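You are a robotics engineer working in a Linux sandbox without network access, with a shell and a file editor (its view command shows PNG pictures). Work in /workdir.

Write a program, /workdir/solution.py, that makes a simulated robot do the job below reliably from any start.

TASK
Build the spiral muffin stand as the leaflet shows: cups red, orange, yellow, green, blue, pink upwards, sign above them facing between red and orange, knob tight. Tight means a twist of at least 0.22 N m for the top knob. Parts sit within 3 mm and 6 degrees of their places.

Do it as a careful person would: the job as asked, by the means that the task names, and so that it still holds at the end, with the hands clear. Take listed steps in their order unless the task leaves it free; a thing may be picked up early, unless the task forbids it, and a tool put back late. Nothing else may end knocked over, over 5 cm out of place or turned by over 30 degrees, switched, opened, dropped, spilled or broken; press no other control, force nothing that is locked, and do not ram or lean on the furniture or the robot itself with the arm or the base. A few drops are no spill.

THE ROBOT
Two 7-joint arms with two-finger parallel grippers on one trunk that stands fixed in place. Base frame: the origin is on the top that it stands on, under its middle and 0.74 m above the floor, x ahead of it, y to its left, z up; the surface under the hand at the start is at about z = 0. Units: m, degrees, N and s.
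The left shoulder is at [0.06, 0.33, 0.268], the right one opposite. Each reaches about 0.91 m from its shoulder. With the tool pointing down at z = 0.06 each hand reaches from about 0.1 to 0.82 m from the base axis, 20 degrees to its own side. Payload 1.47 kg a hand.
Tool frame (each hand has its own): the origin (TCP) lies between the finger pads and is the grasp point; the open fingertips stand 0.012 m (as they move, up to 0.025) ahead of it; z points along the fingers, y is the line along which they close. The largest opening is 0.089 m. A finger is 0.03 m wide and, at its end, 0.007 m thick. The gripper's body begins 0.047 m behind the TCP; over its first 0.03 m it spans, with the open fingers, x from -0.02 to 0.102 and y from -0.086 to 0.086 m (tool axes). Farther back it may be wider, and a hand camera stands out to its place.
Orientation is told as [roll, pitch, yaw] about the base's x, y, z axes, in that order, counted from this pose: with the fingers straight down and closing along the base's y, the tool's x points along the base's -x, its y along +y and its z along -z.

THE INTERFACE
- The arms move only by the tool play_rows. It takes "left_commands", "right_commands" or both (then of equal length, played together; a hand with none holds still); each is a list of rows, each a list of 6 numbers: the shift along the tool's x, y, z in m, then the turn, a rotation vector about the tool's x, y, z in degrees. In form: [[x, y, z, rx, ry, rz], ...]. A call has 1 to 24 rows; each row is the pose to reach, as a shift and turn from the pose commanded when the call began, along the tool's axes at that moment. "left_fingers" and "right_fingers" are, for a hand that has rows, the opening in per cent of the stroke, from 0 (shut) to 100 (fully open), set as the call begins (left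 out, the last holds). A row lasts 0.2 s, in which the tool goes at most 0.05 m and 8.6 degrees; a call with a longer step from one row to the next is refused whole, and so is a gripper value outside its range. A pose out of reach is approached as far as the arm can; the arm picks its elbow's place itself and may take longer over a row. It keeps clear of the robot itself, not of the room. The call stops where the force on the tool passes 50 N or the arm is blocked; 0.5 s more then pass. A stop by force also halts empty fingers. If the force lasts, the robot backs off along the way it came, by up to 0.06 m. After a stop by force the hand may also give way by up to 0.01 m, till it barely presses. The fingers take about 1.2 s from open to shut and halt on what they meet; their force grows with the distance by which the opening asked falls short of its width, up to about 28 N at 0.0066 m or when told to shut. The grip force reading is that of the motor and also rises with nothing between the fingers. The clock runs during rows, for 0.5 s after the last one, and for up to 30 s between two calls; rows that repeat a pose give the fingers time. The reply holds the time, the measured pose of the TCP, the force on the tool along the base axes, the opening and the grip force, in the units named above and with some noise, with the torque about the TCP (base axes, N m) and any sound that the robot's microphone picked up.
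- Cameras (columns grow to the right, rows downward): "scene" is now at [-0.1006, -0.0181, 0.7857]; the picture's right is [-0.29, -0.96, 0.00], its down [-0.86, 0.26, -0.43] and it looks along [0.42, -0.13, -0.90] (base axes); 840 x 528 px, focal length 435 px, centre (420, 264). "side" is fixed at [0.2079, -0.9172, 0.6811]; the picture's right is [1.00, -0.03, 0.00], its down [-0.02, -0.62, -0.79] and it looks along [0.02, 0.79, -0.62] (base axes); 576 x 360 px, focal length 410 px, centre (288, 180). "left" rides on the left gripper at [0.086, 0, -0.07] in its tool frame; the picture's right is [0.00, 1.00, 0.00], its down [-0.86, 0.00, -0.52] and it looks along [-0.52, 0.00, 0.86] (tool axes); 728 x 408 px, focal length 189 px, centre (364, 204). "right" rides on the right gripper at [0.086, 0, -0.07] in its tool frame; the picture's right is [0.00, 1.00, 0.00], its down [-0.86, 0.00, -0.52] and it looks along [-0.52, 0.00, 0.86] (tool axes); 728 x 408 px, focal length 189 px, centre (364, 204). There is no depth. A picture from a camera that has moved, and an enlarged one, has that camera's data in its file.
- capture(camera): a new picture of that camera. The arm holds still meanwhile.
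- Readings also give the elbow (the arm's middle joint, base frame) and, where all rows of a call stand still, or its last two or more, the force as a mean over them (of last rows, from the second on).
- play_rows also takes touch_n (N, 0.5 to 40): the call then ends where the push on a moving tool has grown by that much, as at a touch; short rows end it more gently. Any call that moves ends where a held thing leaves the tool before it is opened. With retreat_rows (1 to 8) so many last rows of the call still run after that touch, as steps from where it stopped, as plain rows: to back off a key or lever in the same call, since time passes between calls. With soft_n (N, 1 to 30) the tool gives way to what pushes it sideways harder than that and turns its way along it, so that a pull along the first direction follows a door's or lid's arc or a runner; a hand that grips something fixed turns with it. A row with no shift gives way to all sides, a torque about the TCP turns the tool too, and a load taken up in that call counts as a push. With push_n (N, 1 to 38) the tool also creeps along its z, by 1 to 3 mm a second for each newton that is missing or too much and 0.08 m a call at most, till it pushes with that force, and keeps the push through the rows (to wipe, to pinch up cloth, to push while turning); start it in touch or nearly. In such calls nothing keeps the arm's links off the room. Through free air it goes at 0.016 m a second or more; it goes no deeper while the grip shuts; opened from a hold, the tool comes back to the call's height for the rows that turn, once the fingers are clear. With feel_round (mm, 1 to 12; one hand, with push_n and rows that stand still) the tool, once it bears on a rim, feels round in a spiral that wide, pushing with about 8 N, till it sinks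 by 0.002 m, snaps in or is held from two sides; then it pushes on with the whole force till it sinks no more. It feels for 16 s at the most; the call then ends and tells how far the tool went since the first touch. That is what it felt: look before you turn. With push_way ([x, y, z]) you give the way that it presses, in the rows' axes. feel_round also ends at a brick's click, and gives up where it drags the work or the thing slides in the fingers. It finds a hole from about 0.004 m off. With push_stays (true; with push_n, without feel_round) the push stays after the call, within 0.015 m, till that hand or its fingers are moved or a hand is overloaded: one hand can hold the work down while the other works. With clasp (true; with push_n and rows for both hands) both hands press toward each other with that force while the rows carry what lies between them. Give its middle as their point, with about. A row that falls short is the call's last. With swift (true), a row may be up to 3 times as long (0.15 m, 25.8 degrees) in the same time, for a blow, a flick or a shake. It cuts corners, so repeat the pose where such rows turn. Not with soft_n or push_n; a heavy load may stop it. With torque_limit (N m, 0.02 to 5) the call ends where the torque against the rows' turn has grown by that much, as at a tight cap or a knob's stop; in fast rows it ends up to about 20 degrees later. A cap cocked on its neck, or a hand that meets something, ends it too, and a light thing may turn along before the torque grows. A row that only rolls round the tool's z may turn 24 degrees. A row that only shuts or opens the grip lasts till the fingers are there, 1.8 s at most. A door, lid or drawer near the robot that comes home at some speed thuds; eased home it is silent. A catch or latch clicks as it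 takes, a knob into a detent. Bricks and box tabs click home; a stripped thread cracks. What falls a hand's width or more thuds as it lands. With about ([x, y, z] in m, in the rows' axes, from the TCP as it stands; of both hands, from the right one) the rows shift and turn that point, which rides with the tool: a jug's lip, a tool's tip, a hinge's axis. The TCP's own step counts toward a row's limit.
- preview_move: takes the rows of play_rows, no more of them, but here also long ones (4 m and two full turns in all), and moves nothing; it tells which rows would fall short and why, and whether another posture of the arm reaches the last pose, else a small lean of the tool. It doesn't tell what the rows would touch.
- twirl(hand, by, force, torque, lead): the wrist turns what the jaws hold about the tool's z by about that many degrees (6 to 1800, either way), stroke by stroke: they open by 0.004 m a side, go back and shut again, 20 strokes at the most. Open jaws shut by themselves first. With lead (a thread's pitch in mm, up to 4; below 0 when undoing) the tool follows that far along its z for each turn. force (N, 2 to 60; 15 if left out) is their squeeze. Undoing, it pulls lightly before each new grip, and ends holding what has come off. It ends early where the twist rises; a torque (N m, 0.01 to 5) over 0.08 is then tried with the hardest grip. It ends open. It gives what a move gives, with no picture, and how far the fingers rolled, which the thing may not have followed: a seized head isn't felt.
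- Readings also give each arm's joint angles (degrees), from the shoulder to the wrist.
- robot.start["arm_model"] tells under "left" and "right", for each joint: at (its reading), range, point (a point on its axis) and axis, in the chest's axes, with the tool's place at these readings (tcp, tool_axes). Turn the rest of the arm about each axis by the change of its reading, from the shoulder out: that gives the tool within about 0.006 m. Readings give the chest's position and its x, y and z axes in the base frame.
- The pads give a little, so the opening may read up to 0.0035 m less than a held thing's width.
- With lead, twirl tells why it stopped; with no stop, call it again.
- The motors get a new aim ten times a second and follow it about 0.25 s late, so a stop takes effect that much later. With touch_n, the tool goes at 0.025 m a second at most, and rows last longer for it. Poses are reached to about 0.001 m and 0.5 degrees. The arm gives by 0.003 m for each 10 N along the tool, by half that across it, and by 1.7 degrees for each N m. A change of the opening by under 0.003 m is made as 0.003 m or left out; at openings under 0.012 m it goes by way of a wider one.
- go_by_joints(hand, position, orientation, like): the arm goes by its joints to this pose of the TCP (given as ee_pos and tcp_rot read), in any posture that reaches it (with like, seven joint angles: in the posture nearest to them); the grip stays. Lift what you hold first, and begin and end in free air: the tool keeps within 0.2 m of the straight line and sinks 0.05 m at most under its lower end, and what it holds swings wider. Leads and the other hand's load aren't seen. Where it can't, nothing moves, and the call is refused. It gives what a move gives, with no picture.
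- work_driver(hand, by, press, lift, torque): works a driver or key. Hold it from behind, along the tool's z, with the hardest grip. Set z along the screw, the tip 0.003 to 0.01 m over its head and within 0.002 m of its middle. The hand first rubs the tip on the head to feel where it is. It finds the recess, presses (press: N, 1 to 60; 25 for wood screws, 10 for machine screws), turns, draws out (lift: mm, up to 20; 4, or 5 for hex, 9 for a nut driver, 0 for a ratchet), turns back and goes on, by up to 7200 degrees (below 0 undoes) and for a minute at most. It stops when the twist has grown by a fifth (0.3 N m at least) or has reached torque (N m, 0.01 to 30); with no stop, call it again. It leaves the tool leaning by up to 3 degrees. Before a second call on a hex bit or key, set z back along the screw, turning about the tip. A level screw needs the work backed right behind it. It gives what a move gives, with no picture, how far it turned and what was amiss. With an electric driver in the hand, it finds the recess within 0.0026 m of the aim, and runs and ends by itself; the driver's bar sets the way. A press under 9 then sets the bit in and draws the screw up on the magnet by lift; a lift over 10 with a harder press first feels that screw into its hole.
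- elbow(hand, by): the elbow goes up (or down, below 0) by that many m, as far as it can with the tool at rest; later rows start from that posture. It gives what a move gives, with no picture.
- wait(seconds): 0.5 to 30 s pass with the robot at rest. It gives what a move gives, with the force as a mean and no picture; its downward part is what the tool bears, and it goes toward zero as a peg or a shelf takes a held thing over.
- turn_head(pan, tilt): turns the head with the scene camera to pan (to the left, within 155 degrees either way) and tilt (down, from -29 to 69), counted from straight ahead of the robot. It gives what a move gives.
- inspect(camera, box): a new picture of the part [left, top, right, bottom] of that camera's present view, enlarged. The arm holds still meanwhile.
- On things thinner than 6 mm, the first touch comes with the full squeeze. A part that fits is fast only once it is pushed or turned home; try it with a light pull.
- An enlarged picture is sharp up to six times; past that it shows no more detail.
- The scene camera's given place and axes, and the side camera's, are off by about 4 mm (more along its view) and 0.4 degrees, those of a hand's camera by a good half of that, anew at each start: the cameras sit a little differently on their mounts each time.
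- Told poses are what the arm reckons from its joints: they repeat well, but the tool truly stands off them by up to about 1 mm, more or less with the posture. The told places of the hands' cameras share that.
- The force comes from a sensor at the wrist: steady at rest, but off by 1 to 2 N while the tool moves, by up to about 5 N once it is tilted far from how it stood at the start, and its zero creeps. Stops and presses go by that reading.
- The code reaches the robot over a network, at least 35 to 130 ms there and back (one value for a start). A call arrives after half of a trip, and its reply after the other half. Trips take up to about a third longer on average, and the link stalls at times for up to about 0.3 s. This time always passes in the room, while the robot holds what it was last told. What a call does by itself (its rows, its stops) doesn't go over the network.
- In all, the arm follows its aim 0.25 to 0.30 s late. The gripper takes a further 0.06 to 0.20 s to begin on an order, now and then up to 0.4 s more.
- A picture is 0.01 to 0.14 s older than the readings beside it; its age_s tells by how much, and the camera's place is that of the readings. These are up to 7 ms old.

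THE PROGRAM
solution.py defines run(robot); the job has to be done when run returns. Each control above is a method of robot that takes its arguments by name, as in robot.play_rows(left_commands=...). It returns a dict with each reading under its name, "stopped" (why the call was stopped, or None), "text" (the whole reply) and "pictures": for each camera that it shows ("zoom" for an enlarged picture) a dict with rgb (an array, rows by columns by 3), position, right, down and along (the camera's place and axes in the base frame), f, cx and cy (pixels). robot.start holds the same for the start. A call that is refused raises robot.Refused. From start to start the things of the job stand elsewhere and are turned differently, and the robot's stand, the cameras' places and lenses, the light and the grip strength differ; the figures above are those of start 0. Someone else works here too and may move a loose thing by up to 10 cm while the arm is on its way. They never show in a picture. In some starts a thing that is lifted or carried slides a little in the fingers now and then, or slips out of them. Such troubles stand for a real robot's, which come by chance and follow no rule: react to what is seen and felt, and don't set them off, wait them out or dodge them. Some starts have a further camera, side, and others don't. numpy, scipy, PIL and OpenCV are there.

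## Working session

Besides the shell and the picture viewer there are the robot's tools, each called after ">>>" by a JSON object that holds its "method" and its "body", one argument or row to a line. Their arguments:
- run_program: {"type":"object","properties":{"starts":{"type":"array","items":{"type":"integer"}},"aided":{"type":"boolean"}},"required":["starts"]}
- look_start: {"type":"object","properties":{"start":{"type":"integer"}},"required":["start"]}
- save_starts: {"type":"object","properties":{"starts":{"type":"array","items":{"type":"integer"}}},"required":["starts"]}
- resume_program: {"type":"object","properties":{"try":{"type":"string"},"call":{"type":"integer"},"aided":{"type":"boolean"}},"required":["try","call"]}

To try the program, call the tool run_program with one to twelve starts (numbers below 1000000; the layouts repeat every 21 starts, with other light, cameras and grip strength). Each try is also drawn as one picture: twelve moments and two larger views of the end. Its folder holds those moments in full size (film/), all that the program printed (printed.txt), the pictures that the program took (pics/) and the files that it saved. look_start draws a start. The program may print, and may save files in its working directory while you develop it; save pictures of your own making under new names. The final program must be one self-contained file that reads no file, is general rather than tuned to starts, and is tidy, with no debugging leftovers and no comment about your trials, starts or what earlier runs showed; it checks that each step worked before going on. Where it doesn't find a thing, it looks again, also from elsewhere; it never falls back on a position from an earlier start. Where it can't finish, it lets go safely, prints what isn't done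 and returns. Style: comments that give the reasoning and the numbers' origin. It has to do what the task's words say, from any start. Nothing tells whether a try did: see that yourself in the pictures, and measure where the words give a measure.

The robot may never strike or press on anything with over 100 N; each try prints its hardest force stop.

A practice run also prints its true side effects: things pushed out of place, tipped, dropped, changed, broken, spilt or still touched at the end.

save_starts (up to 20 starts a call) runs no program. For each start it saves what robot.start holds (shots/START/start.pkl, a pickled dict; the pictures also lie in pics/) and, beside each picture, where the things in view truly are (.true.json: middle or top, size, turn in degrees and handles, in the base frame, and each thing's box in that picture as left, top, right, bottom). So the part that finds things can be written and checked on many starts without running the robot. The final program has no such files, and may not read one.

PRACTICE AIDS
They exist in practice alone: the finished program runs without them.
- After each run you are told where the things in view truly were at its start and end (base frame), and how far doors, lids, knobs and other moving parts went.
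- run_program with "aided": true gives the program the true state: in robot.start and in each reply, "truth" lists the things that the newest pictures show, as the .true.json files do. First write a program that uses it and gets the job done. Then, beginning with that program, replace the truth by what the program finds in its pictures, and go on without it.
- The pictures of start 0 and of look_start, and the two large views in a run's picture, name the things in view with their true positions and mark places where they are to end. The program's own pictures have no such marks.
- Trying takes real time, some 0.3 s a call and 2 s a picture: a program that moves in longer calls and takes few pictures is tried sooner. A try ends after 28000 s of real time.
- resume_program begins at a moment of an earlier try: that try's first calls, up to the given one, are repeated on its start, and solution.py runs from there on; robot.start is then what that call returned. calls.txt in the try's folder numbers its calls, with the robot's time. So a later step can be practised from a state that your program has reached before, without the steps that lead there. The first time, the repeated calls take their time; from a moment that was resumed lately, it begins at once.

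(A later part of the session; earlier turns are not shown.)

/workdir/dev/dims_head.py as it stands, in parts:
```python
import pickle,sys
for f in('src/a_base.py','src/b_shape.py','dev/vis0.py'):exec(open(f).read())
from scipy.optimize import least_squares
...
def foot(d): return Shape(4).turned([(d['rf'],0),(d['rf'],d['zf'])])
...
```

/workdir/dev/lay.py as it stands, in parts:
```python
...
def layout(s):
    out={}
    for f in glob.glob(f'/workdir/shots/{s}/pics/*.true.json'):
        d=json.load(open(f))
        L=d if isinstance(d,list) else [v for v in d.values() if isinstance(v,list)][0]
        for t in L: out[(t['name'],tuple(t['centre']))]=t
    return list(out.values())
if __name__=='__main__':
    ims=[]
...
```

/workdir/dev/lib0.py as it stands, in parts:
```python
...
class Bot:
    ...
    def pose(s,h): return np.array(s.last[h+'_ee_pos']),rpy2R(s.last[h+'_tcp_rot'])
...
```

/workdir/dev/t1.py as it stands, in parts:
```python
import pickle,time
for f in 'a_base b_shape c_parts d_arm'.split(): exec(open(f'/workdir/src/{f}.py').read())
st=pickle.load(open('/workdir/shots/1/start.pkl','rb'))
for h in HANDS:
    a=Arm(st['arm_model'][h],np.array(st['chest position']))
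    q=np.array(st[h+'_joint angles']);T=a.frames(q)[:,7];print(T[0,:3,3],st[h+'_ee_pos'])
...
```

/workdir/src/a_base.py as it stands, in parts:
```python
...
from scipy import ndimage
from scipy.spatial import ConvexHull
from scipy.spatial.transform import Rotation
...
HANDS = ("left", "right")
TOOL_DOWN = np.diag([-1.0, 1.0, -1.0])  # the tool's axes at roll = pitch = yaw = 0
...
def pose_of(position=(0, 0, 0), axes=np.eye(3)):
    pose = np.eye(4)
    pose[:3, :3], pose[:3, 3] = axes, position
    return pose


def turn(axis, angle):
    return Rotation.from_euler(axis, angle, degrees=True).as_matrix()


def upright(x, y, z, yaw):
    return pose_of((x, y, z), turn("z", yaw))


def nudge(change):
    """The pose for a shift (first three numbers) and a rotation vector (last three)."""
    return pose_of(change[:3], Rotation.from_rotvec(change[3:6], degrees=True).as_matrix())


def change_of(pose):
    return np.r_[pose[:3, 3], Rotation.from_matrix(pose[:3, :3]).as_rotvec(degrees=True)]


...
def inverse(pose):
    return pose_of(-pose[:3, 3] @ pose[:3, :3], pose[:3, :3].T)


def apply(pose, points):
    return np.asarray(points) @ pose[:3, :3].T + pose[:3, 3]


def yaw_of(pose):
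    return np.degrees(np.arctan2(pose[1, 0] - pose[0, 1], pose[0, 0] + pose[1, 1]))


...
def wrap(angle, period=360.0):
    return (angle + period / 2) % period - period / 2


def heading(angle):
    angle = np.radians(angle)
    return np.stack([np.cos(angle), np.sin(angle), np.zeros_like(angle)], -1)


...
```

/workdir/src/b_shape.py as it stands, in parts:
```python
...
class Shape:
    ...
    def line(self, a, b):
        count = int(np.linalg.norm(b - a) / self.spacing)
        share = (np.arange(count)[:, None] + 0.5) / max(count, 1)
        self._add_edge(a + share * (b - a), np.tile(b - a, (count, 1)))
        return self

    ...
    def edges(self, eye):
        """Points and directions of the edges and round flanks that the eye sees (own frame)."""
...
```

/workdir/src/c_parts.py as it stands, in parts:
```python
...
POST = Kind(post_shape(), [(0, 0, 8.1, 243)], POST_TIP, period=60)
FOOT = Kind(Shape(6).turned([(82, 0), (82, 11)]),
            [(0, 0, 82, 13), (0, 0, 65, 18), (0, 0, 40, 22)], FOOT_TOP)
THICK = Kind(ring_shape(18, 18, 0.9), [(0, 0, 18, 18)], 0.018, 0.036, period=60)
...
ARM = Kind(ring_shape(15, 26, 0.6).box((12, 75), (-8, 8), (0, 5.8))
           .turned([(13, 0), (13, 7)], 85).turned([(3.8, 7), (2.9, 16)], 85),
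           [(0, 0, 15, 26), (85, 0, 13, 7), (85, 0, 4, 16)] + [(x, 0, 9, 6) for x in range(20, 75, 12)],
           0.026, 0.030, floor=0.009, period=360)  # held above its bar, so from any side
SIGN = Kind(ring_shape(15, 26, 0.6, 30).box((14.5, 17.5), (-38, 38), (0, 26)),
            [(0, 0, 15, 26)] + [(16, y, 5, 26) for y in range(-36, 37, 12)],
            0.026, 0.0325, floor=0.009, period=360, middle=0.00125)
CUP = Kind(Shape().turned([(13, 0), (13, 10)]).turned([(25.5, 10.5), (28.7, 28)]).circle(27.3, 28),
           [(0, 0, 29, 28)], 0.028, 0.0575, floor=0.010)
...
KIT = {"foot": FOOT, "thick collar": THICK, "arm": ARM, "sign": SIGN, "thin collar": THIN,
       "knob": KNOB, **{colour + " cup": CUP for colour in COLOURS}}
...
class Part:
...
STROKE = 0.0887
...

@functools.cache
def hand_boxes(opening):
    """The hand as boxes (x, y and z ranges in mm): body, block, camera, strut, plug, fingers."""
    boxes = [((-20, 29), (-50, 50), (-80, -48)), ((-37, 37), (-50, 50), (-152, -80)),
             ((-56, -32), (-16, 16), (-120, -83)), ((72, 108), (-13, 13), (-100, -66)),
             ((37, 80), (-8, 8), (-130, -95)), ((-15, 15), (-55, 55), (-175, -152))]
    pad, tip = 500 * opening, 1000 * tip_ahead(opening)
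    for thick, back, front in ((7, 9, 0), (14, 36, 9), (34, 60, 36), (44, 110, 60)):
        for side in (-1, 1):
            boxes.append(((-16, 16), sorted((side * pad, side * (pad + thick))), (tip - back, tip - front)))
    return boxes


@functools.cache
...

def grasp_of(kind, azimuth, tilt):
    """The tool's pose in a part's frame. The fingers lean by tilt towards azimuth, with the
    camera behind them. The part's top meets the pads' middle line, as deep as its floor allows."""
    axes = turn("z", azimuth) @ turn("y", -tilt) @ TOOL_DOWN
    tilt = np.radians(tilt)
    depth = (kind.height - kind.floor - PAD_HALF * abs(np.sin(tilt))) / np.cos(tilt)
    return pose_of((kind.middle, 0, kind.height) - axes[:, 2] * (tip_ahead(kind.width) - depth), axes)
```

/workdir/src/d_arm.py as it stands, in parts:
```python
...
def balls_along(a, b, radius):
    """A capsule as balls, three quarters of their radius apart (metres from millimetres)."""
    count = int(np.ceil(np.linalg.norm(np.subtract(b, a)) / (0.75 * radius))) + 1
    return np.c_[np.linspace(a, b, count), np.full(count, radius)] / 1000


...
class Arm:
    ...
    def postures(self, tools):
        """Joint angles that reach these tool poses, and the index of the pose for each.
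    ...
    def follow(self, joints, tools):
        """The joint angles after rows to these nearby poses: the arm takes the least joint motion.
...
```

```bash
cd /workdir; python - <<'E'
s=open('src/c_parts.py').read()
a=s.index("@functools.cache\ndef hand_skin");b=s.index("def grasp_of")
s=s[:a]+'''@functools.cache
def hand_balls(opening):
    """The hand as balls (x, y, z, radius) that fill its boxes and bulge a little towards the edges."""
    balls = []
    for box in np.array(hand_boxes(opening)):
        radius = np.diff(box).min() / 2
        steps = [np.linspace(low + radius, high - radius, int(np.ceil((high - low) / radius / 1.4 - 0.5)))
                 for low, high in box]
        balls += [(*centre, radius + min(0.2 * radius, 3)) for centre in itertools.product(*steps)]
    return np.array(balls) / 1000


'''+s[b:]
s=s.replace("((-15, 15), (-55, 55), (-175, -152))]","((-15, 15), (-55, 55), (-175, -152)), ((-38, 38), (-38, 38), (-240, -152))]")
s=s.replace("strut, plug, fingers","strut, plug, flange, fingers")
open('src/c_parts.py','w').write(s)
s=open('src/a_base.py').read()
s=s.replace("from scipy.spatial import","from scipy.sparse.csgraph import dijkstra\nfrom scipy.spatial import")
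open('src/a_base.py','w').write(s)
E
cat > src/e_room.py <<'E'


# ---------------------------------------------------------------------------------------------
# The room: the robot keeps clear of itself only, so every move is checked here first.
# ---------------------------------------------------------------------------------------------
FAR = 0.04  # wider gaps are all the same to the planner
CELL, CORNER, CELLS = 0.01, np.array([-0.4, -1.2, 0.0]), (140, 240, 46)  # the map of clutter
TALLEST = 0.35  # the leaflet, 0.3 m high, is the tallest thing on the table


def gap_to(points, solids):
    """Distance to solids: upright cylinders (middle, radius, half height), padded by a sixth number."""
    offset = points - solids[..., :3]
    side = np.hypot(offset[..., 0], offset[..., 1]) - solids[..., 3]
    rise = np.abs(offset[..., 2]) - solids[..., 4]
    return np.hypot(side.clip(0), rise.clip(0)) + np.maximum(side, rise).clip(None, 0) - solids[..., 5]


def as_solids(centres, radii):
    return np.concatenate([centres, np.broadcast_to(np.c_[0 * radii, 0 * radii, radii], centres.shape)], -1)


def least_gap(centres, radii, solids):
    """For each row of balls, the least gap to the solids (one set for all rows, or one each)."""
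    solids = np.broadcast_to(solids, (len(centres),) + solids.shape[-2:])
    middle = centres.mean(1, keepdims=True)
    spread = (np.linalg.norm(centres - middle, axis=2) + radii).max(1, keepdims=True)
    rows, near = np.nonzero(gap_to(middle, solids) < spread + FAR)
    gaps = np.full(len(centres), FAR)
    for at in range(0, len(rows), 4000):
        row, solid = rows[at:at + 4000], near[at:at + 4000]
        np.minimum.at(gaps, row, (gap_to(centres[row], solids[row, solid, None]) - radii).min(1))
    return gaps


def carry(poses, points):
    """Points (one set, or one for each pose) carried by each of the poses."""
    return points @ poses[:, :3, :3].transpose(0, 2, 1) + poses[:, None, :3, 3]


# The trunk as pictures show it: pedestal, its foot, the plate on it, the mast, the head.
TRUNK = np.concatenate([balls_along((60, 0, 120), (-70, 0, 120), 26), balls_along((-20, 0, 120), (-180, 0, 750), 25),
                        balls_along((-180, 0, 790), (-110, 0, 790), 60)])
TRUNK = np.r_[as_solids(TRUNK[:, :3], TRUNK[:, 3]), [(0, 0, 0.06, 0.05, 0.06, 0), (0, 0, 0.005, 0.06, 0.005, 0)]]


class Room:
    def __init__(self, rig):
        self.rig, self.arms = rig, rig.arms
        self.parts = []  # all that is known to stand on the table or on the stand
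        self.random = np.random.default_rng(0)
        plinths = [(*arm.shoulder[:2], 0.006, 0.063, 0.006, 0) for arm in self.arms.values()]
        sockets = [(arm.shoulder[0] - 0.065, arm.shoulder[1], 0.03, 0.03, 0.03, 0) for arm in self.arms.values()]
        self.trunk = np.r_[TRUNK, plinths, sockets]
        self.set_clutter(np.zeros(CELLS[:2]))

    def set_clutter(self, heights):
        """Takes the heights of all that is no part of the job: tins, leaflet, walls."""
        self.heights = heights
        free = (np.arange(CELLS[2]) + 0.5) * CELL > heights[..., None]
        self.clutter = np.ones(CELLS) if free.all() else (ndimage.distance_transform_edt(free) - 0.5) * CELL

    def clutter_gap(self, centres, radii):
        cells = np.moveaxis((centres - CORNER) / CELL - 0.5, -1, 0)
        return (ndimage.map_coordinates(self.clutter, cells, order=1, mode="nearest") - radii).min(-1)

    def solids(self, spared=()):
        return np.concatenate([np.empty((0, 6))] + [part.solids() for part in self.parts if part not in spared])

    def body(self, hand):
        """That arm with its hand, as it stands, as solids."""
        arm, balls = self.arms[hand], hand_balls(self.rig.opening(hand))
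        frames = arm.frames(self.rig.joints(hand))
        return np.r_[as_solids(arm.balls(frames)[0], arm.radii), as_solids(apply(frames[0, 7], balls[:, :3]), balls[:, 3])]

    def others(self, hand):
        """The robot without that arm."""
        return np.r_[self.trunk, self.body(HANDS[hand == "left"])]

    def hand_gaps(self, hand, tools, opening, load, spared=(), rise=0.0):
        """Gaps of the hand and its load (points in the tool frame) to the room and to the rest of
        the robot, on the whole way straight up by rise."""
        sweep = np.array([0, 0, -rise / 2, 0, rise / 2, 0])
        solids, others = self.solids(spared) + sweep, self.others(hand) + sweep
        balls = hand_balls(opening)
        centres, radii = carry(tools, balls[:, :3]), balls[:, 3]
        room = np.minimum(least_gap(centres, radii, solids), self.clutter_gap(centres, radii))
        if load is not None:
            # A part may pass closer than the hand may: the kit leaves it little more room itself.
            points, column = carry(tools, load), np.r_[self.arms[hand].shoulder[:2], 0.15, 0.047, 0.16, 0]
            gap = least_gap(points, 0.0, np.r_[solids, others, [column + sweep]])
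            room = np.minimum(room, np.minimum(gap, self.clutter_gap(points, 0.0)) + 0.005)
        return room, least_gap(centres, radii, others)

    def link_gaps(self, hand, joints, opening, load=None):
        """Gaps of the arm's links to the room and to the robot, the arm's own hand included."""
        arm, solids, others = self.arms[hand], self.solids(), self.others(hand)
        frames = arm.frames(joints)
        centres = arm.balls(frames)
        own = as_solids(centres, arm.radii)
        swings = (arm.links > 0) | (arm.centres[:, 1] != 0)  # all but the column
        room = np.minimum(self.clutter_gap(centres[:, swings], arm.radii[swings]),
                          (centres[:, swings, 2] - arm.radii[swings]).min(1))
        robot = np.full(len(frames), FAR)
        for links, behind in (((0, 1), -1), ((2, 3), 0), ((4, 5), 1)):
            group = swings & np.isin(arm.links, links)
            balls = centres[:, group], arm.radii[group]
            room = np.minimum(room, least_gap(*balls, solids))
            robot = np.minimum(robot, least_gap(*balls, others))
            robot = np.minimum(robot, least_gap(*balls, own[:, arm.links <= behind]))
        balls = hand_balls(opening)
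        off_wrist = own[:, (arm.links < 4) | (arm.centres[:, 2] < -0.09)]
        robot = np.minimum(robot, least_gap(carry(frames[:, 7], balls[:, :3]), balls[:, 3], off_wrist))
        if load is not None:
            room = np.minimum(room, least_gap(carry(frames[:, 7], load), -0.008, own[:, swings & (arm.links < 4)]))
        return room, robot

    def posture_costs(self, hand, joints, opening, load=None):
        """Low for roomy postures, endless for those under the margins. The links keep 12 mm from
        the room, since the arm's posture is foreseen only to a degree or two."""
        room, robot = self.link_gaps(hand, joints, opening, load)
        slack = self.arms[hand].slack(joints)
        costs = 3 * np.exp(-room / 0.012) + 2 * np.exp(-robot / 0.012) + 2 * np.exp(-slack.clip(0) / 12)
        costs += 0.1 * ((joints[:, [0, 2, 4]] / (120, 90, 60)) ** 2).sum(1)  # an untwisted arm is preferred
        return np.where((room > 0.012) & (robot > 0.004) & (slack > 8), costs, np.inf)

    def visits(self, hand, goals, rise, opening, loads=None, spared=()):
        """For each tool pose: the cost of coming straight down to it from rise above, and the
        joint angles to begin with. The hand may touch the spared parts."""
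        arm = self.arms[hand]
        room, robot = self.hand_gaps(hand, goals, opening, loads, spared, rise)
        hand_costs = 3 * np.exp(-room / 0.008) + 2 * np.exp(-robot / 0.012)
        fits = np.flatnonzero((room > 0.004) & (robot > 0.004))
        best, entries = np.full(len(goals), np.inf), np.zeros((len(goals), 7))
        joints, index = arm.postures(goals[fits])
        usable = (arm.slack(joints) > 8) & (joints[:, 5] > 0) & (np.abs(joints[:, 0]) < 150)
        joints, index = joints[usable], fits[index[usable]]
        if not len(index):
            return best, entries
        costs = self.posture_costs(hand, joints, opening)
        order = np.lexsort((costs, index))
        rank = np.arange(len(order)) - np.searchsorted(index[order], index[order])
        keep = order[np.isin(rank, (0, 1, 3, 6)) & np.isfinite(costs[order])]  # a few unlike ones for each goal
        joints, index, costs = joints[keep], index[keep], costs[keep]
        for height in np.linspace(0, rise, int(np.ceil(rise / 0.045)) + 1)[1:] if len(keep) else ():
            joints = arm.follow(joints, goals[index] + pose_of((0, 0, height)) - np.eye(4))
            costs = np.maximum(costs, self.posture_costs(hand, joints, opening, None if loads is None else loads[index]))
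        for i in np.argsort(-costs):
            best[index[i]], entries[index[i]] = costs[i] + hand_costs[index[i]], joints[i]
        return best, entries

    def route(self, hand, goal, load=None):
        """Joint angles between which the arm can go straight, from where it stands to the goal."""
        arm, start, opening = self.arms[hand], self.rig.joints(hand), self.rig.opening(hand)
        levers = np.array([1.0, 1.0, 0.7, 0.7, 0.4, 0.5, 0.25])  # how far each joint swings the hand

        def gaps(joints):
            tools = arm.frames(joints)[:, 7]
            room, robot = np.minimum(self.hand_gaps(hand, tools, opening, load), self.link_gaps(hand, joints, opening, load))
            return np.c_[np.minimum(room, tools[:, 2, 3] - 0.04), robot, -0.04 * tools[:, 2, 2]]

        ends = np.array([start, goal])
        at_ends = gaps(ends) - 0.002

        def free(joints):
            """30 mm from the room and 12 mm from the robot, with the fingers pointing downwards;
            near an end that has less, the margin grows from there."""
            away = np.linalg.norm((joints[:, None] - ends) * levers, axis=2)
            margins = (at_ends + 0.0003 * away[..., None]).min(1).clip(None, (0.03, 0.012, 0.012))
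            return (gaps(joints) > margins).all(1) & (np.minimum(joints - arm.low, arm.high - joints) > 0).all(1)

        # A lazy road map: the two ends, the same lifted, and more and more widely scattered postures.
        nodes, lifted, checked = ends, ends, {}
        for _ in range(4):
            lifted = arm.follow(lifted, arm.frames(lifted)[:, 7] + pose_of((0, 0, 0.07)) - np.eye(4))
            nodes = np.r_[nodes, lifted[free(lifted)]]
        for scatter in (0, 10, 20, 30, 45, 60):
            pairs = nodes[self.random.integers(len(nodes), size=(2, 2 * scatter + 1))]
            new = pairs[0] + self.random.random((2 * scatter + 1, 1)) * (pairs[1] - pairs[0])
            new += self.random.normal(0, scatter, new.shape)
            nodes = np.r_[nodes, new[free(new)]]
            lengths = np.linalg.norm((nodes[:, None] - nodes) * levers, axis=2)
            weights = lengths + 10
            for edge in (edge for edge, passable in checked.items() if not passable):
                weights[edge] = weights[edge[::-1]] = np.inf
            for _ in range(150):
                before = dijkstra(weights, indices=1, return_predecessors=True)[1]
                if before[0] < 0:
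                    break
                path = [0]
                while path[-1] != 1:
                    path.append(before[path[-1]])
                for edge in zip(path, path[1:]):
                    if edge not in checked:
                        checked[edge] = free(np.linspace(*nodes[list(edge)], int(lengths[edge] / 1.5) + 3)).all()
                    if not checked[edge]:
                        weights[edge] = weights[edge[::-1]] = np.inf
                        break
                else:
                    return nodes[path]
        return None
E
cat > dev/t2.py <<'E'
import pickle,time,sys
sys.path.insert(0,'/workdir/dev')
from lay import layout
for f in 'a_base b_shape c_parts d_arm e_room'.split(): exec(open(f'/workdir/src/{f}.py').read())
class FakeRig:
    def __init__(s,st):
        s.arms={h:Arm(st['arm_model'][h],np.array(st['chest position'])) for h in HANDS}
        s.q={h:np.array([0,-20,0,55,0,145,0.]) for h in HANDS}
    def joints(s,h): return s.q[h]
    def opening(s,h): return 0.05
def truth_parts(L):
    out=[]
    for t in L:
        n=t['name'].replace('muffin ','').replace('stand ','').replace('name ','');c=np.array(t['centre']);y=t['yaw']
        if n=='arm': c=c-0.0415*heading(y)
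        if n=='sign': y-=90;c=c-0.00125*heading(y)
        out.append(Part(n,KIT[n],upright(c[0],c[1],0,y)))
    return out
if __name__=='__main__':
  print(len(hand_balls(0.05)))
  for s in map(int,sys.argv[1:]):
    st=pickle.load(open(f'/workdir/shots/{s}/start.pkl','rb'));rig=FakeRig(st);room=Room(rig)
    room.parts=truth_parts(layout(s));foot=[p for p in room.parts if p.name=='foot'][0];post=Part('post',POST,foot.pose);room.parts.append(post)
    for h in HANDS:
        a=rig.arms[h];best=None
        for q1 in range(-120,121,15):
            q=np.array([q1,-20,0,55,0,145,0.]);rig.q[h]=q;B=room.body(h)
            B=B[(np.hypot(*(B[:,:2]-a.shoulder[:2]).T)>0.03)]
            d=np.sort(np.hypot(*(B[:,:2]-foot.pose[:2,3]).T))[:30].mean()
            if best is None or d>best[0]:best=(d,q)
        rig.q[h]=best[1]
    print('layout',s,foot.pose[:2,3],[rig.q[h][0] for h in HANDS]);t=time.time()
    for p in room.parts:
        if p.kind in(FOOT,POST):continue
        if p.kind in(ARM,THICK): G=[(a,38) for a in range(0,360,10)]
        elif p.kind is CUP: G=[(a,t_) for a in range(0,360,15) for t_ in(0,25,-25)]
        elif p.kind is SIGN: G=[(a,t_) for a in(90,270) for t_ in(0,15,-15,30)]
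        else: G=[(a,0) for a in range(0,360,10)]
        gs=np.array([grasp_of(p.kind,*g) for g in G]);loads=np.array([apply(inverse(g),p.kind.shape.points[::8]) for g in gs])
        out=[]
        for h in HANDS:
            c,e=room.visits(h,p.pose@gs,0.09,round(p.kind.width+0.02,3),loads,[p]);out.append(f"{np.isfinite(c).sum():3d}/{len(G)} {c.min():.2f}")
        print('  %-13s'%p.name,p.pose[:2,3].round(2),out)
    print('  time',time.time()-t)
E
python dev/t2.py 1 12
```

```text
108
layout 1 [0.207 0.255] [np.float64(-60.0), np.float64(-30.0)]
  thick collar  [0.41 0.41] [' 25/36 0.28', '  5/36 1.02']
  arm           [0.13 0.45] [' 14/36 0.86', '  0/36 inf']
  red cup       [ 0.26 -0.02] [' 72/72 0.37', ' 72/72 0.36']
  arm           [0.06 0.21] [' 11/36 1.12', ' 14/36 0.70']
  orange cup    [0.38 0.54] [' 72/72 0.29', '  0/72 inf']
  arm           [0.33 0.3 ] [' 22/36 0.35', '  6/36 0.66']
  yellow cup    [ 0.36 -0.04] [' 60/72 0.38', ' 60/72 0.45']
  arm           [ 0.36 -0.11] [' 21/36 0.57', ' 23/36 0.61']
  green cup     [0.11 0.54] [' 52/72 0.57', '  0/72 inf']
  arm           [0.43 0.07] [' 28/36 0.29', ' 23/36 0.31']
  blue cup      [0.09 0.06] ['  2/72 2.04', '  3/72 1.05']
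  arm           [0.24 0.09] [' 21/36 0.40', ' 20/36 0.35']
  pink cup      [0.28 0.49] [' 60/72 0.44', '  0/72 inf']
  sign          [0.38 0.17] ['  8/8 0.36', '  7/8 0.32']
  thin collar   [0.4 0.3] [' 36/36 0.56', '  0/36 inf']
  time 3.214601993560791
layout 12 [0.146 0.014] [np.float64(-15.0), np.float64(-15.0)]
  thick collar  [0.29 0.1 ] [' 21/36 0.38', ' 19/36 0.57']
  arm           [0.22 0.15] [' 16/36 0.48', ' 16/36 0.46']
  red cup       [ 0.32 -0.34] [' 22/72 0.37', ' 56/72 0.43']
  arm           [0.1  0.23] [' 13/36 1.28', '  0/36 inf']
  orange cup    [0.4  0.34] [' 72/72 0.30', ' 16/72 0.41']
  arm           [0.44 0.15] [' 32/36 0.28', ' 20/36 0.32']
  yellow cup    [ 0.53 -0.22] [' 20/72 0.40', ' 72/72 0.28']
  arm           [ 0.22 -0.42] ['  5/36 0.67', ' 18/36 0.51']
  green cup     [0.31 0.19] [' 62/72 0.45', ' 72/72 0.33']
  arm           [ 0.29 -0.13] [' 29/36 0.40', ' 28/36 0.36']
  blue cup      [ 0.17 -0.2 ] [' 21/72 0.33', ' 21/72 0.92']
  arm           [ 0.27 -0.04] [' 29/36 0.34', ' 29/36 0.35']
  pink cup      [0.28 0.31] [' 52/72 0.57', ' 48/72 0.36']
  sign          [ 0.47 -0.09] ['  8/8 0.32', '  8/8 0.31']
  thin collar   [ 0.46 -0.17] [' 32/36 0.44', ' 32/36 0.49']
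  time 3.6737208366394043
```

```bash
cd /workdir; cat > dev/t3.py <<'E'
import sys;A=sys.argv[1:];sys.argv=sys.argv[:1]
exec(open('/workdir/dev/t2.py').read())
def park(rig,room,foot):
    for h in HANDS:
        a=rig.arms[h];best=None
        for q1 in range(-120,121,15):
            q=np.array([q1,-20,0,55,0,145,0.]);rig.q[h]=q;B=room.body(h)
            B=B[(np.hypot(*(B[:,:2]-a.shoulder[:2]).T)>0.03)]
            d=np.hypot(*(B[:,:2]-foot.pose[:2,3]).T)-B[:,5];d=np.minimum(d,np.abs(B[:,1])-B[:,5]+.1).min()
            if best is None or d>best[0]:best=(d,q)
        rig.q[h]=best[1]
for s in map(int,A):
    st=pickle.load(open(f'/workdir/shots/{s}/start.pkl','rb'));rig=FakeRig(st);room=Room(rig)
    foot=[p for p in truth_parts(layout(s)) if p.name=='foot'][0];post=Part('post',POST,foot.pose);park(rig,room,foot)
    print('layout',s,foot.pose[:2,3],[float(rig.q[h][0]) for h in HANDS]);t=time.time()
    for k in range(6):
        room.parts=[foot,post];line=''
        steps=[('arm',foot.pose@upright(0,0,.04+.026*i,60*(k+i))) for i in range(6)]
        steps+=[(c+' cup',steps[i][1]@upright(PEG_OUT,0,PEG_SEAT,0)) for i,c in enumerate(COLOURS)]+[('sign',foot.pose@upright(0,0,.196,60*k+30))]
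        for i,(n,pose) in enumerate(steps):
            kind=KIT[n]
            if kind is ARM: G=[(a,38) for a in range(0,360,20)]
            elif kind is CUP: G=[(a,t_) for a in range(0,360,15) for t_ in(0,20,-20)]
            else: G=[(a,t_) for a in(90,270) for t_ in(0,15,-15,30)]
            gs=np.array([grasp_of(kind,*g) for g in G]);loads=np.array([apply(inverse(g),kind.shape.points[::8]) for g in gs])
            sp=[room.parts[2+i-6]] if kind is CUP else [post,room.parts[-1],room.parts[min(7,len(room.parts)-1)]]
            c=[room.visits(h,pose@gs,0.275-pose[2,3],round(kind.width+0.016,3),loads,sp)[0] for h in HANDS]
            line+=(' |' if i in(6,12) else '')+' %4.1f/%-4.1f'%(c[0].min(),c[1].min())
            room.parts.append(Part(n,kind,pose))
        print('  %4d'%wrap(yaw_of(steps[0][1])),line.replace(' inf','   -').replace('inf ','-   '))
    print('  time',time.time()-t,flush=True)
E
(python dev/t3.py 1 12 10 > /tmp/o1 &  python dev/t3.py 16 19 18 > /tmp/o2; wait); cat /tmp/o1 /tmp/o2
```

```text
108
layout 1 [0.207 0.255] [105.0, -75.0]
   -89   0.6/0.5   0.5/0.3   0.5/0.4   0.5/0.4   0.5/0.5   0.4/0.4  |  0.8/0.7   0.6/0.5   0.7/1.5   1.0/2.1   2.3/2.1   0.7/0.4  |  0.5/0.4 
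   -29   0.6/0.5   0.5/0.3   0.5/0.4   0.5/0.5   0.4/0.4   0.4/0.4  |  0.6/0.5   0.7/1.5   1.1/-     3.7/-     1.1/0.6   0.4/0.3  |  0.5/0.4 
    30   0.6/0.5   0.5/0.3   0.6/0.5   0.5/0.4   0.4/0.4   0.4/0.4  |  0.8/-     1.2/-       -/-     1.2/0.7   0.6/0.5   0.4/0.4  |  0.4/0.4 
    91   0.6/0.5   0.6/0.5   0.5/0.4   0.5/0.4   0.4/0.4   0.4/0.4  |  3.1/-       -/-     1.4/0.7   0.7/0.6   0.5/0.5   0.5/0.4  |  0.5/0.4 
   151   0.6/0.5   0.5/0.3   0.5/0.4   0.5/0.4   0.4/0.4   0.4/0.4  |    -/-     1.6/0.7   0.7/0.6   0.5/0.5   0.6/0.9   0.7/0.6  |  0.5/0.4 
  -149   0.6/0.5   0.5/0.3   0.5/0.4   0.5/0.4   0.4/0.4   0.5/0.5  |  1.8/0.8   0.8/0.7   0.5/0.5   0.6/1.5   0.9/1.0   2.0/2.1  |  0.4/0.4 
  time 21.771848678588867
layout 12 [0.146 0.014] [-90.0, -90.0]
    90   0.5/0.5   0.5/0.4     -/-     0.4/0.4   0.3/0.4   0.3/0.3  |  2.0/1.2     -/2.4     -/-     0.4/0.9   0.5/0.5   0.4/0.3  |  0.4/0.3 
   150   0.5/0.5     -/-     0.4/0.4   0.4/0.4   0.3/0.4   0.3/0.3  |    -/-       -/-     0.4/1.0   0.4/0.5   0.5/0.4   0.5/0.3  |  0.4/0.4 
  -150     -/-     0.4/0.3   0.4/0.4   0.4/0.4   0.3/0.4   0.3/0.3  |    -/-     0.4/1.3   0.4/0.6   0.6/0.4   0.7/0.5   0.5/0.4  |  0.4/0.4 
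   -90   0.5/0.5   0.4/0.3   0.4/0.4   0.4/0.4   0.4/0.4   0.3/0.3  |  0.4/1.4   0.4/0.6   0.6/0.4   1.0/0.5   0.9/0.6   0.4/0.6  |  0.4/0.4 
   -30   0.5/0.5   0.4/0.3   0.4/0.4   0.5/0.4   1.2/1.2   0.3/0.3  |  0.4/0.6   0.6/0.4   1.1/0.5   1.7/1.1   1.0/1.0   0.3/0.5  |  0.4/0.4 
    30   0.5/0.5   0.4/0.3   0.5/0.4     -/-     0.3/0.4   0.3/0.3  |  0.7/0.4   1.2/0.5   2.7/2.2     -/-     0.4/0.8   0.3/0.3  |  0.4/0.4 
  time 17.513063430786133
layout 10 [0.259 0.234] [105.0, -75.0]
   -88   0.5/0.5   0.4/0.4   0.4/0.4   0.4/0.4   0.4/0.4   0.4/0.4  |  0.6/0.7   0.5/0.5   0.5/1.6   0.8/2.1   1.0/0.7   0.5/0.3  |  0.4/0.4 
   -28   0.5/0.5   0.4/0.4   0.4/0.4   0.4/0.4   0.4/0.4   0.4/0.4  |  0.5/0.5   0.6/1.6   0.9/-     2.5/1.6   0.8/0.5   0.3/0.3  |  0.4/0.4 
    32   0.5/0.5   0.4/0.4   0.4/0.4   0.4/0.4   0.4/0.4   0.4/0.4  |  0.6/-     1.0/-       -/-     1.1/0.5   0.5/0.5   0.3/0.4  |  0.4/0.4 
    92   0.5/0.5   0.4/0.4   0.4/0.4   0.4/0.4   0.4/0.4   0.4/0.4  |  1.6/-       -/-     1.2/0.5   0.5/0.6   0.4/0.5   0.4/0.4  |  0.4/0.4 
   152   0.5/0.5   0.4/0.4   0.4/0.4   0.4/0.4   0.4/0.4   0.4/0.4  |    -/-     1.3/0.5   0.6/0.6   0.4/0.5   0.5/0.9   0.6/0.5  |  0.4/0.4 
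  -147   0.5/0.5   0.4/0.4   0.4/0.4   0.4/0.4   0.4/0.4   0.4/0.4  |  1.4/0.5   0.6/0.6   0.5/0.5   0.5/1.6   0.7/0.6   0.7/0.6  |  0.4/0.4 
  time 21.20825457572937
108
layout 16 [ 0.24  -0.221] [-75.0, -120.0]
    87   0.5/0.6   0.3/0.4   0.4/0.4   0.4/0.4   0.4/0.4   0.4/0.4  |  0.7/0.6   0.8/1.0     -/-     2.7/1.1   0.6/0.5   0.3/0.3  |  0.4/0.4 
   147   0.5/0.6   0.3/0.4   0.4/0.4   0.4/0.4   0.4/0.4   0.4/0.4  |  1.1/1.6     -/-       -/1.3   1.4/0.5   0.5/0.4   0.3/0.4  |  0.5/0.4 
  -153   0.5/0.6   0.3/0.4   0.4/0.4   0.4/0.4   0.4/0.4   0.4/0.4  |    -/-       -/1.4   1.4/0.6   0.5/0.5   0.5/0.5   0.4/0.6  |  0.5/0.4 
   -93   0.5/0.6   0.3/0.4   0.4/0.4   0.4/0.4   0.4/0.4   0.4/0.4  |    -/1.5   1.4/0.6   0.5/0.5   0.5/0.5   0.7/0.8   1.5/0.8  |  0.4/0.4 
   -33   0.5/0.6   0.3/0.4   0.4/0.4   0.4/0.4   0.4/0.4   0.4/0.4  |  1.4/0.6   0.5/0.5   0.6/0.6   0.7/0.8   2.0/1.2   1.3/0.6  |  0.5/0.4 
    27   0.5/0.6   0.3/0.4   0.4/0.4   0.4/0.4   0.4/0.4   0.4/0.4  |  0.4/0.5   0.6/0.6   0.7/0.9   2.9/2.5   1.7/0.9   0.5/0.3  |  0.5/0.4 
  time 20.449787139892578
layout 19 [ 0.268 -0.116] [-75.0, -120.0]
   -81   0.5/0.4   0.3/0.3   0.4/0.3   0.4/0.3   0.4/0.3   0.4/0.3  |  1.2/1.1   0.6/0.5   0.4/0.4   0.6/0.4   0.5/0.6   0.5/0.5  |  0.3/0.3 
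   -21   0.5/0.4   0.3/0.3   0.4/0.3   0.4/0.3   0.4/0.3   0.4/0.3  |  0.7/0.5   0.4/0.4   0.6/0.5   0.5/0.6   0.6/0.8   0.4/0.4  |  0.3/0.4 
    39   0.5/0.4   0.3/0.3   0.4/0.3   0.4/0.3   0.4/0.3   0.4/0.3  |  0.4/0.4   0.6/0.5   0.6/0.7   0.6/1.2   0.6/0.7   0.3/0.3  |  0.3/0.4 
    99   0.5/0.4   0.3/0.3   0.4/0.3   0.4/0.3   0.4/0.3   0.4/0.3  |  0.9/0.4   0.6/0.7   0.6/1.3   0.6/0.9   0.6/0.4   0.3/0.3  |  0.3/0.3 
   159   0.5/0.4   0.3/0.3   0.4/0.3   0.4/0.3   0.4/0.3   0.4/0.3  |  0.6/1.3   0.6/1.5   0.6/0.9   0.6/0.4   0.4/0.4   0.3/0.3  |  0.3/0.4 
  -140   0.5/0.4   0.3/0.3   0.4/0.3   0.4/0.3   0.4/0.3   0.4/0.3  |  1.3/2.2   0.7/1.0   0.6/0.5   0.4/0.4   0.6/0.4   0.3/0.5  |  0.3/0.4 
  time 21.451998233795166
layout 18 [0.29 0.  ] [-105.0, -105.0]
   -89   0.5/0.5   0.3/0.3   0.3/0.3   0.3/0.3   0.3/0.3   0.3/0.3  |  0.4/0.9   0.5/0.4   0.4/0.5   0.6/0.5   0.7/0.5   0.3/0.4  |  0.4/0.3 
   -30   0.5/0.5   0.3/0.3   0.3/0.3   0.3/0.3   0.3/0.3   0.3/0.3  |  0.4/0.4   0.4/0.5   0.6/0.5   0.7/0.5   0.5/0.6   0.3/0.4  |  0.4/0.4 
    30   0.5/0.5   0.3/0.3   0.3/0.3   0.3/0.3   0.3/0.3   0.3/0.3  |  0.4/0.4   0.6/0.5   0.8/0.5   0.5/0.7   0.5/0.7   0.3/0.3  |  0.3/0.4 
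    90   0.5/0.5   0.3/0.3   0.3/0.3   0.3/0.3   0.3/0.3   0.3/0.3  |  0.9/0.4   0.9/0.5   0.5/0.7   0.5/0.7   0.5/0.5   0.3/0.3  |  0.4/0.3 
   150   0.5/0.5   0.3/0.3   0.3/0.3   0.3/0.3   0.3/0.3   0.3/0.3  |  1.1/0.5   0.5/0.7   0.5/0.7   0.5/0.5   0.5/0.5   0.4/0.3  |  0.4/0.4 
  -149   0.5/0.5   0.3/0.3   0.3/0.3   0.3/0.3   0.3/0.3   0.3/0.3  |  0.5/1.1   0.5/0.8   0.5/0.4   0.5/0.5   0.6/0.5   0.4/0.4  |  0.3/0.4 
  time 18.991605043411255
```

```bash
cd /workdir; cat > src/g_rig.py <<'E'


# ---------------------------------------------------------------------------------------------
# The robot's controls and readings, in terms of poses.
# ---------------------------------------------------------------------------------------------
class Trouble(Exception):
    """A step did not work out; it may be tried again in another way."""


class Rig:
    def __init__(self, robot):
        self.robot, self.state = robot, dict(robot.start)
        chest = np.array(robot.start["chest position"])
        self.arms = {hand: Arm(robot.start["arm_model"][hand], chest) for hand in HANDS}
        self.lenses = {camera: View(picture, camera) for camera, picture in robot.start["pictures"].items()}
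        self.eyes = {hand: inverse(self.tool(hand)) @ self.lenses[hand].told for hand in HANDS}
        self.mounts = {camera: np.zeros(6) for camera in self.lenses}  # errors of the told places

    def call(self, control, **arguments):
        """Gives the reason why the call was stopped, or None."""
        try:
            self.state.update({"stopped": None, **getattr(self.robot, control)(**arguments)})
        except self.robot.Refused as refusal:
            raise Trouble(f"{control} was refused: {refusal}") from None
        return self.state["stopped"]

    def tool(self, hand):
        return pose_of(self.state[hand + "_ee_pos"], turn("xyz", self.state[hand + "_tcp_rot"]) @ TOOL_DOWN)

    def joints(self, hand):
        return np.array(self.state[hand + "_joint angles"])

    def width(self, hand):
        return self.state[hand + "_width"]

    def opening(self, hand):
        return round(self.width(hand), 3)

    def force(self, hand):
        return np.array(self.state[hand + "_wrist_force"])

    def rows(self, hand, target, step):
        """A straight line of rows. They count from the commanded pose; reckoning them from the
        measured one takes out the arm's steady error."""
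        change = change_of(inverse(self.tool(hand)) @ target)
        count = int(np.ceil(max(np.linalg.norm(change[:3]) / step, np.linalg.norm(change[3:]) / 6, 1e-6)))
        return np.linspace(0, change, min(count, 23) + 1)[1:].tolist()

    def glide(self, hand, target, step=0.025, **options):
        rows = self.rows(hand, target, step)
        return self.call("play_rows", **{hand + "_commands": rows + rows[-1:]}, **options)

    def reaches(self, hand, target):
        self.call("preview_move", **{hand + "_commands": self.rows(hand, target, 0.025)})
        return "short" not in self.state["text"]

    def jaws(self, hand, opening):
        self.call("play_rows", **{hand + "_commands": [[0.0] * 6], hand + "_fingers": min(100.0, 100 * opening / STROKE)})

    def swing(self, hand, start, goal):
        """Goes straight in joint angles, in pieces so short that the tool's way is nearly straight too."""
        tools = self.arms[hand].frames(np.linspace(start, goal, 3))[:, 7]
        if np.linalg.norm(tools[1, :3, 3] - tools[::2, :3, 3].mean(0)) > 0.04 or np.abs(goal - start).max() > 150:
            self.swing(hand, start, (start + goal) / 2)
            return self.swing(hand, (start + goal) / 2, goal)
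        angles = Rotation.from_matrix(tools[2, :3, :3] @ TOOL_DOWN).as_euler("xyz", degrees=True)
        stop = self.call("go_by_joints", hand=hand, position=tools[2, :3, 3].tolist(),
                         orientation=angles.tolist(), like=goal.tolist())
        if stop or np.abs(self.joints(hand) - goal).max() > 12:
            raise Trouble(f"the {hand} arm did not arrive ({stop})")

    def photo(self, camera, point=None, radius=0.0):
        """A new picture; with a point, enlarged till a ball of that radius round it just fits."""
        lens = self.lenses[camera]
        if point is None:
            self.call("capture", camera=camera)
            self.lenses[camera] = View(self.state["pictures"][camera], camera, self.mounts[camera])
            return self.lenses[camera]
        local = apply(inverse(self.tool(camera) @ self.eyes[camera] if camera in HANDS else lens.told), point)
        # Things look larger towards the edge of a wide picture; detail ends at six times.
        share = np.clip(2 * radius * lens.f * np.linalg.norm(local) / local[2] ** 2 / lens.size[1], 1 / 6, 1)
        half = share * lens.size / 2
        middle = lens.pixels(local).clip(half, lens.size - half)
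        self.call("inspect", camera=camera, box=np.r_[middle - half, middle + half].round().astype(int).tolist())
        return View(self.state["pictures"]["zoom"], camera, self.mounts[camera])
E
cat > src/f_view.py <<'E'


class View:
    def __init__(self, picture, camera, mount=np.zeros(6)):
        self.camera, self.rgb = camera, picture["rgb"]
        self.size = np.array(self.rgb.shape[1::-1])
        self.f, self.centre = picture["f"], np.array([picture["cx"], picture["cy"]]) - 0.5
        axes = np.c_[picture["right"], picture["down"], picture["along"]]
        self.told = pose_of(picture["position"], Rotation.from_matrix(axes).as_matrix())
        self.pose = self.told @ nudge(mount)
        self.picture = picture

    def pixels(self, local):
        return self.centre + self.f * local[..., :2] / np.maximum(local[..., 2:], 1e-4)
E
cat > dev/e9.py <<'E'
import pickle,time
def run(robot):
    rig=Rig(robot);room=Room(rig);shots=[];T={}
    def note(r):
        for t in r.get('truth') or []: T[(t['name'],tuple(np.round(t['centre'],2)))]=t
    note(robot.start)
    def snap(tag,cam,*a):
        v=rig.photo(cam,*a);note(rig.state)
        shots.append(dict(tag=tag,cam=cam,pic=v.picture,state={k:x for k,x in rig.state.items() if k not in('pictures','truth')}))
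        return v
    def go(h,q):
        t=time.time();r=room.route(h,q);print('route',h,None if r is None else r.round(0).tolist(),'%.1fs'%(time.time()-t))
        for a,b in zip(r,r[1:]):
            rig.swing(h,a,b);print('  off',np.abs(rig.joints(h)-b).max().round(1),rig.state['time'])
    for h in HANDS:
        p=rig.tool(h)[:3,3];tg=pose_of((p[0],p[1],0.45),turn('y',20)@TOOL_DOWN)
        print(h,rig.joints(h),rig.reaches(h,tg),rig.glide(h,tg),rig.joints(h))
    for h in HANDS:
        v=snap('first',h);snap('firstz',h,v.told[:3,3]*(1,1,0)-(0.03,0,0),0.27)
    snap('first','scene')
    f=[t for t in T.values() if 'foot' in t['name']][0];pose=upright(*f['centre'][:2],0,f['yaw'])
    room.parts=[Part('foot',FOOT,pose),Part('post',POST,pose)]
    H=np.zeros(CELLS[:2]);H[85:]=TALLEST;H[110:]=9;room.set_clutter(H)
    ys=[t['centre'][1] for t in T.values()];yc=(max(ys)+min(ys))/2
    for h,s in zip(HANDS,(1,-1)):
        eye=np.array([0.27,yc+s*0.33,0.52])
        tools=[]
        for yaw in (0,20,-20,180,160,200):
            t=pose_of((0,0,0),turn('z',yaw)@turn('y',15)@TOOL_DOWN);t[:3,3]=eye-(t@rig.eyes[h])[:3,3];tools.append(t)
        c,e=room.visits(h,np.array(tools),0.0,rig.opening(h));print(h,c.round(2))
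        if np.isfinite(c.min()):
            go(h,e[c.argmin()]);v=snap('side',h);snap('sidez',h,eye*(1,1,0),0.27)
    for h in HANDS:
        a=rig.arms[h];best=None
        for q1 in range(-90,91,15):
            q=np.array([q1,-20,0,55,0,145,0.]);B=a.balls(a.frames(q))[0];k=np.hypot(*(B[:,:2]-a.shoulder[:2]).T)>0.03;B=B[k]
            d=np.minimum(np.hypot(*(B[:,:2]-pose[:2,3]).T),np.abs(B[:,1])+.1).min()
            if best is None or d>best[0]:best=(d,q)
        go(h,best[1])
    snap('parked','scene');snap('parkedz','scene',np.array([.3,yc+.22,0]),.27);snap('parkedz','scene',np.array([.3,yc-.22,0]),.27)
    pickle.dump(dict(shots=shots,truth=list(T.values()),start={k:v for k,v in robot.start.items()}),open('shots.pkl','wb'))
E
cat src/a_base.py src/b_shape.py src/c_parts.py src/d_arm.py src/e_room.py src/f_view.py src/g_rig.py dev/e9.py > solution.py
```

```text
(no output)
```

>>> {"method": "run_program", "body": {
  "starts": [22,33],
  "aided": true
}}

```text
start 22: the program ran to its end; ended at 22 s after 24 calls; force stops 0; side effects: none; picture: runs/012_start22/film.png
truly, at the start (base frame, m): stand foot middle [0.207, 0.255, 0.122], turned -89.0 degrees; thick collar middle [0.41, 0.411, 0.009], turned -94.0 degrees; stand arm middle [0.086, 0.437, 0.013], turned -168.0 degrees; red muffin cup middle [0.258, -0.02, 0.014], turned -79.0 degrees; stand arm middle [0.032, 0.184, 0.013], turned -134.0 degrees; orange muffin cup middle [0.383, 0.537, 0.014], turned -88.0 degrees; stand arm middle [0.333, 0.339, 0.013], turned 81.0 degrees; yellow muffin cup middle [0.356, -0.044, 0.014], turned -83.0 degrees; stand arm middle [0.318, -0.125, 0.013], turned -166.0 degrees; green muffin cup middle [0.109, 0.544, 0.014], turned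 -96.0 degrees; stand arm middle [0.447, 0.034, 0.013], turned -60.0 degrees; blue muffin cup middle [0.086, 0.065, 0.014], turned -102.0 degrees; stand arm middle [0.205, 0.073, 0.013], turned -163.0 degrees; pink muffin cup middle [0.284, 0.486, 0.014], turned -109.0 degrees; name sign middle [0.376, 0.171, 0.013], turned -132.0 degrees; thin collar middle [0.395, 0.296, 0.004], turned 159.0 degrees
truly, at the end (base frame, m): stand foot middle [0.207, 0.255, 0.122], turned -89.0 degrees; thick collar middle [0.41, 0.411, 0.009], turned -94.0 degrees; stand arm middle [0.086, 0.437, 0.013], turned -168.0 degrees; red muffin cup middle [0.258, -0.02, 0.014], turned -79.0 degrees; stand arm middle [0.032, 0.184, 0.013], turned -134.0 degrees; orange muffin cup middle [0.383, 0.537, 0.014], turned -88.0 degrees; stand arm middle [0.333, 0.339, 0.013], turned 81.0 degrees; yellow muffin cup middle [0.356, -0.044, 0.014], turned -83.0 degrees; stand arm middle [0.318, -0.125, 0.013], turned -166.0 degrees; green muffin cup middle [0.109, 0.544, 0.014], turned -96.0 degrees; stand arm middle [0.447, 0.034, 0.013], turned -60.0 degrees; blue muffin cup middle [0.086, 0.065, 0.014], turned -102.0 degrees; stand arm middle [0.205, 0.073, 0.013], turned -163.0 degrees; pink muffin cup middle [0.284, 0.486, 0.014], turned -109.0 degrees; name sign middle [0.376, 0.171, 0.013], turned -132.0 degrees; thin collar middle [0.395, 0.296, 0.004], turned 159.0 degrees
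left [-50.2 -27.8  11.4 121.1   5.3  86.1 139.5] True None [-49.9  -8.   19.8  87.   -8.3 117.6 146.6]
right [  32.8   11.3    9.2   81.9   -1.8   87.  -138.1] False None [  32.3   35.9   10.2   32.4    3.8  122.4 -137. ]
left [0.42 0.51 0.33 0.3  0.29 0.3 ]
route left [[-50.0, -8.0, 20.0, 87.0, -8.0, 118.0, 147.0], [-25.0, -44.0, -25.0, 118.0, -4.0, 97.0, -65.0]] 0.0s
  off 0.1 9.4
right [0.42 0.51 0.33 0.3  0.29 0.3 ]
route right [[32.0, 36.0, 10.0, 32.0, 4.0, 123.0, -137.0], [25.0, -44.0, 25.0, 118.0, 3.0, 97.0, 65.0]] 0.0s
  off 0.9 15.2
route left [[-25.0, -44.0, -25.0, 118.0, -3.0, 97.0, -65.0], [-15.0, -20.0, 0.0, 55.0, 0.0, 145.0, 0.0]] 0.0s
  off 0.2 17.5
route right [[24.0, -44.0, 25.0, 118.0, 4.0, 97.0, 64.0], [-75.0, -20.0, 0.0, 55.0, 0.0, 145.0, 0.0]] 0.0s
  off 2.2 22.1

start 33: the program ran to its end; ended at 22 s after 23 calls; force stops 0; side effects: none; picture: runs/012_start33/film.png
truly, at the start (base frame, m): stand foot middle [0.146, 0.014, 0.122], turned 90.0 degrees; thick collar middle [0.286, 0.105, 0.009], turned 99.0 degrees; stand arm middle [0.21, 0.189, 0.013], turned 110.0 degrees; red muffin cup middle [0.315, -0.341, 0.014], turned -25.0 degrees; stand arm middle [0.063, 0.213, 0.013], turned -151.0 degrees; orange muffin cup middle [0.403, 0.345, 0.014], turned 56.0 degrees; stand arm middle [0.434, 0.189, 0.013], turned 97.0 degrees; yellow muffin cup middle [0.528, -0.224, 0.014], turned -91.0 degrees; stand arm middle [0.185, -0.397, 0.013], turned 139.0 degrees; green muffin cup middle [0.314, 0.189, 0.014], turned -91.0 degrees; stand arm middle [0.272, -0.17, 0.013], turned -118.0 degrees; blue muffin cup middle [0.169, -0.197, 0.014], turned -66.0 degrees; stand arm middle [0.29, -0.006, 0.013], turned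 60.0 degrees; pink muffin cup middle [0.276, 0.311, 0.014], turned -65.0 degrees; name sign middle [0.467, -0.087, 0.013], turned -86.0 degrees; thin collar middle [0.461, -0.174, 0.004], turned 162.0 degrees
truly, at the end (base frame, m): stand foot middle [0.146, 0.014, 0.122], turned 90.0 degrees; thick collar middle [0.286, 0.105, 0.009], turned 99.0 degrees; stand arm middle [0.21, 0.189, 0.013], turned 110.0 degrees; red muffin cup middle [0.315, -0.341, 0.014], turned -25.0 degrees; stand arm middle [0.063, 0.213, 0.013], turned -151.0 degrees; orange muffin cup middle [0.403, 0.345, 0.014], turned 56.0 degrees; stand arm middle [0.434, 0.189, 0.013], turned 97.0 degrees; yellow muffin cup middle [0.528, -0.224, 0.014], turned -91.0 degrees; stand arm middle [0.185, -0.397, 0.013], turned 139.0 degrees; green muffin cup middle [0.314, 0.189, 0.014], turned -91.0 degrees; stand arm middle [0.272, -0.17, 0.013], turned -118.0 degrees; blue muffin cup middle [0.169, -0.197, 0.014], turned -66.0 degrees; stand arm middle [0.29, -0.006, 0.013], turned 60.0 degrees; pink muffin cup middle [0.276, 0.311, 0.014], turned -65.0 degrees; name sign middle [0.467, -0.087, 0.013], turned -86.0 degrees; thin collar middle [0.461, -0.174, 0.004], turned 162.0 degrees
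left [  49.3  -15.2  -23.6  126.2   -6.5   67.8 -151.2] True None [  43.2    9.5  -29.1   67.6   10.9  123.  -162. ]
right [  63.4  -33.9  -38.5  131.8  -20.9   76.8 -145. ] True None [  68.4   -4.9  -52.7   81.3    2.   120.6 -162.7]
left [0.41 0.37 0.39 0.31 0.31 0.3 ]
route left [[43.0, 10.0, -29.0, 68.0, 11.0, 123.0, -162.0], [12.0, -66.0, 7.0, 130.0, -2.0, 103.0, 35.0]] 0.0s
  off 1.0 10.8
right [0.41 0.37 0.38 0.31 0.31 0.3 ]
route right [[68.0, -5.0, -53.0, 81.0, 2.0, 121.0, -163.0], [-12.0, -66.0, -7.0, 130.0, 2.0, 103.0, -35.0]] 0.0s
  off 0.5 15.3
route left [[11.0, -66.0, 7.0, 130.0, -2.0, 103.0, 34.0], [-90.0, -20.0, 0.0, 55.0, 0.0, 145.0, 0.0]] 0.0s
  off 3.6 19.0
route right [[-13.0, -66.0, -7.0, 130.0, 3.0, 103.0, -36.0], [-90.0, -20.0, 0.0, 55.0, 0.0, 145.0, 0.0]] 0.0s
  off 3.8 21.4
```

```bash
cd /workdir; cat > dev/showshots.py <<'E'
import pickle,cv2,numpy as np,sys
D=pickle.load(open(sys.argv[1]+'/shots.pkl','rb'));S=D['shots'] if isinstance(D,dict) else D
if len(sys.argv)>2: S=[S[i] for i in eval(sys.argv[2])]
w,h,c=(606,340,3) if len(S)<=15 else (364,204,5)
ims=[]
for i,s in enumerate(S):
    im=cv2.resize(s['pic']['rgb'][...,::-1],(w,h),interpolation=cv2.INTER_AREA);cv2.putText(im,f"{i} {s['tag']} {s['cam']}",(3,12),0,.45,(0,255,255));ims.append(im)
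while len(ims)%c: ims.append(ims[0]*0)
cv2.imwrite('/tmp/a.png',np.vstack([np.hstack(ims[i:i+c]) for i in range(0,len(ims),c)]))
E
python dev/showshots.py runs/012_start22
```

```text
(no output)
```

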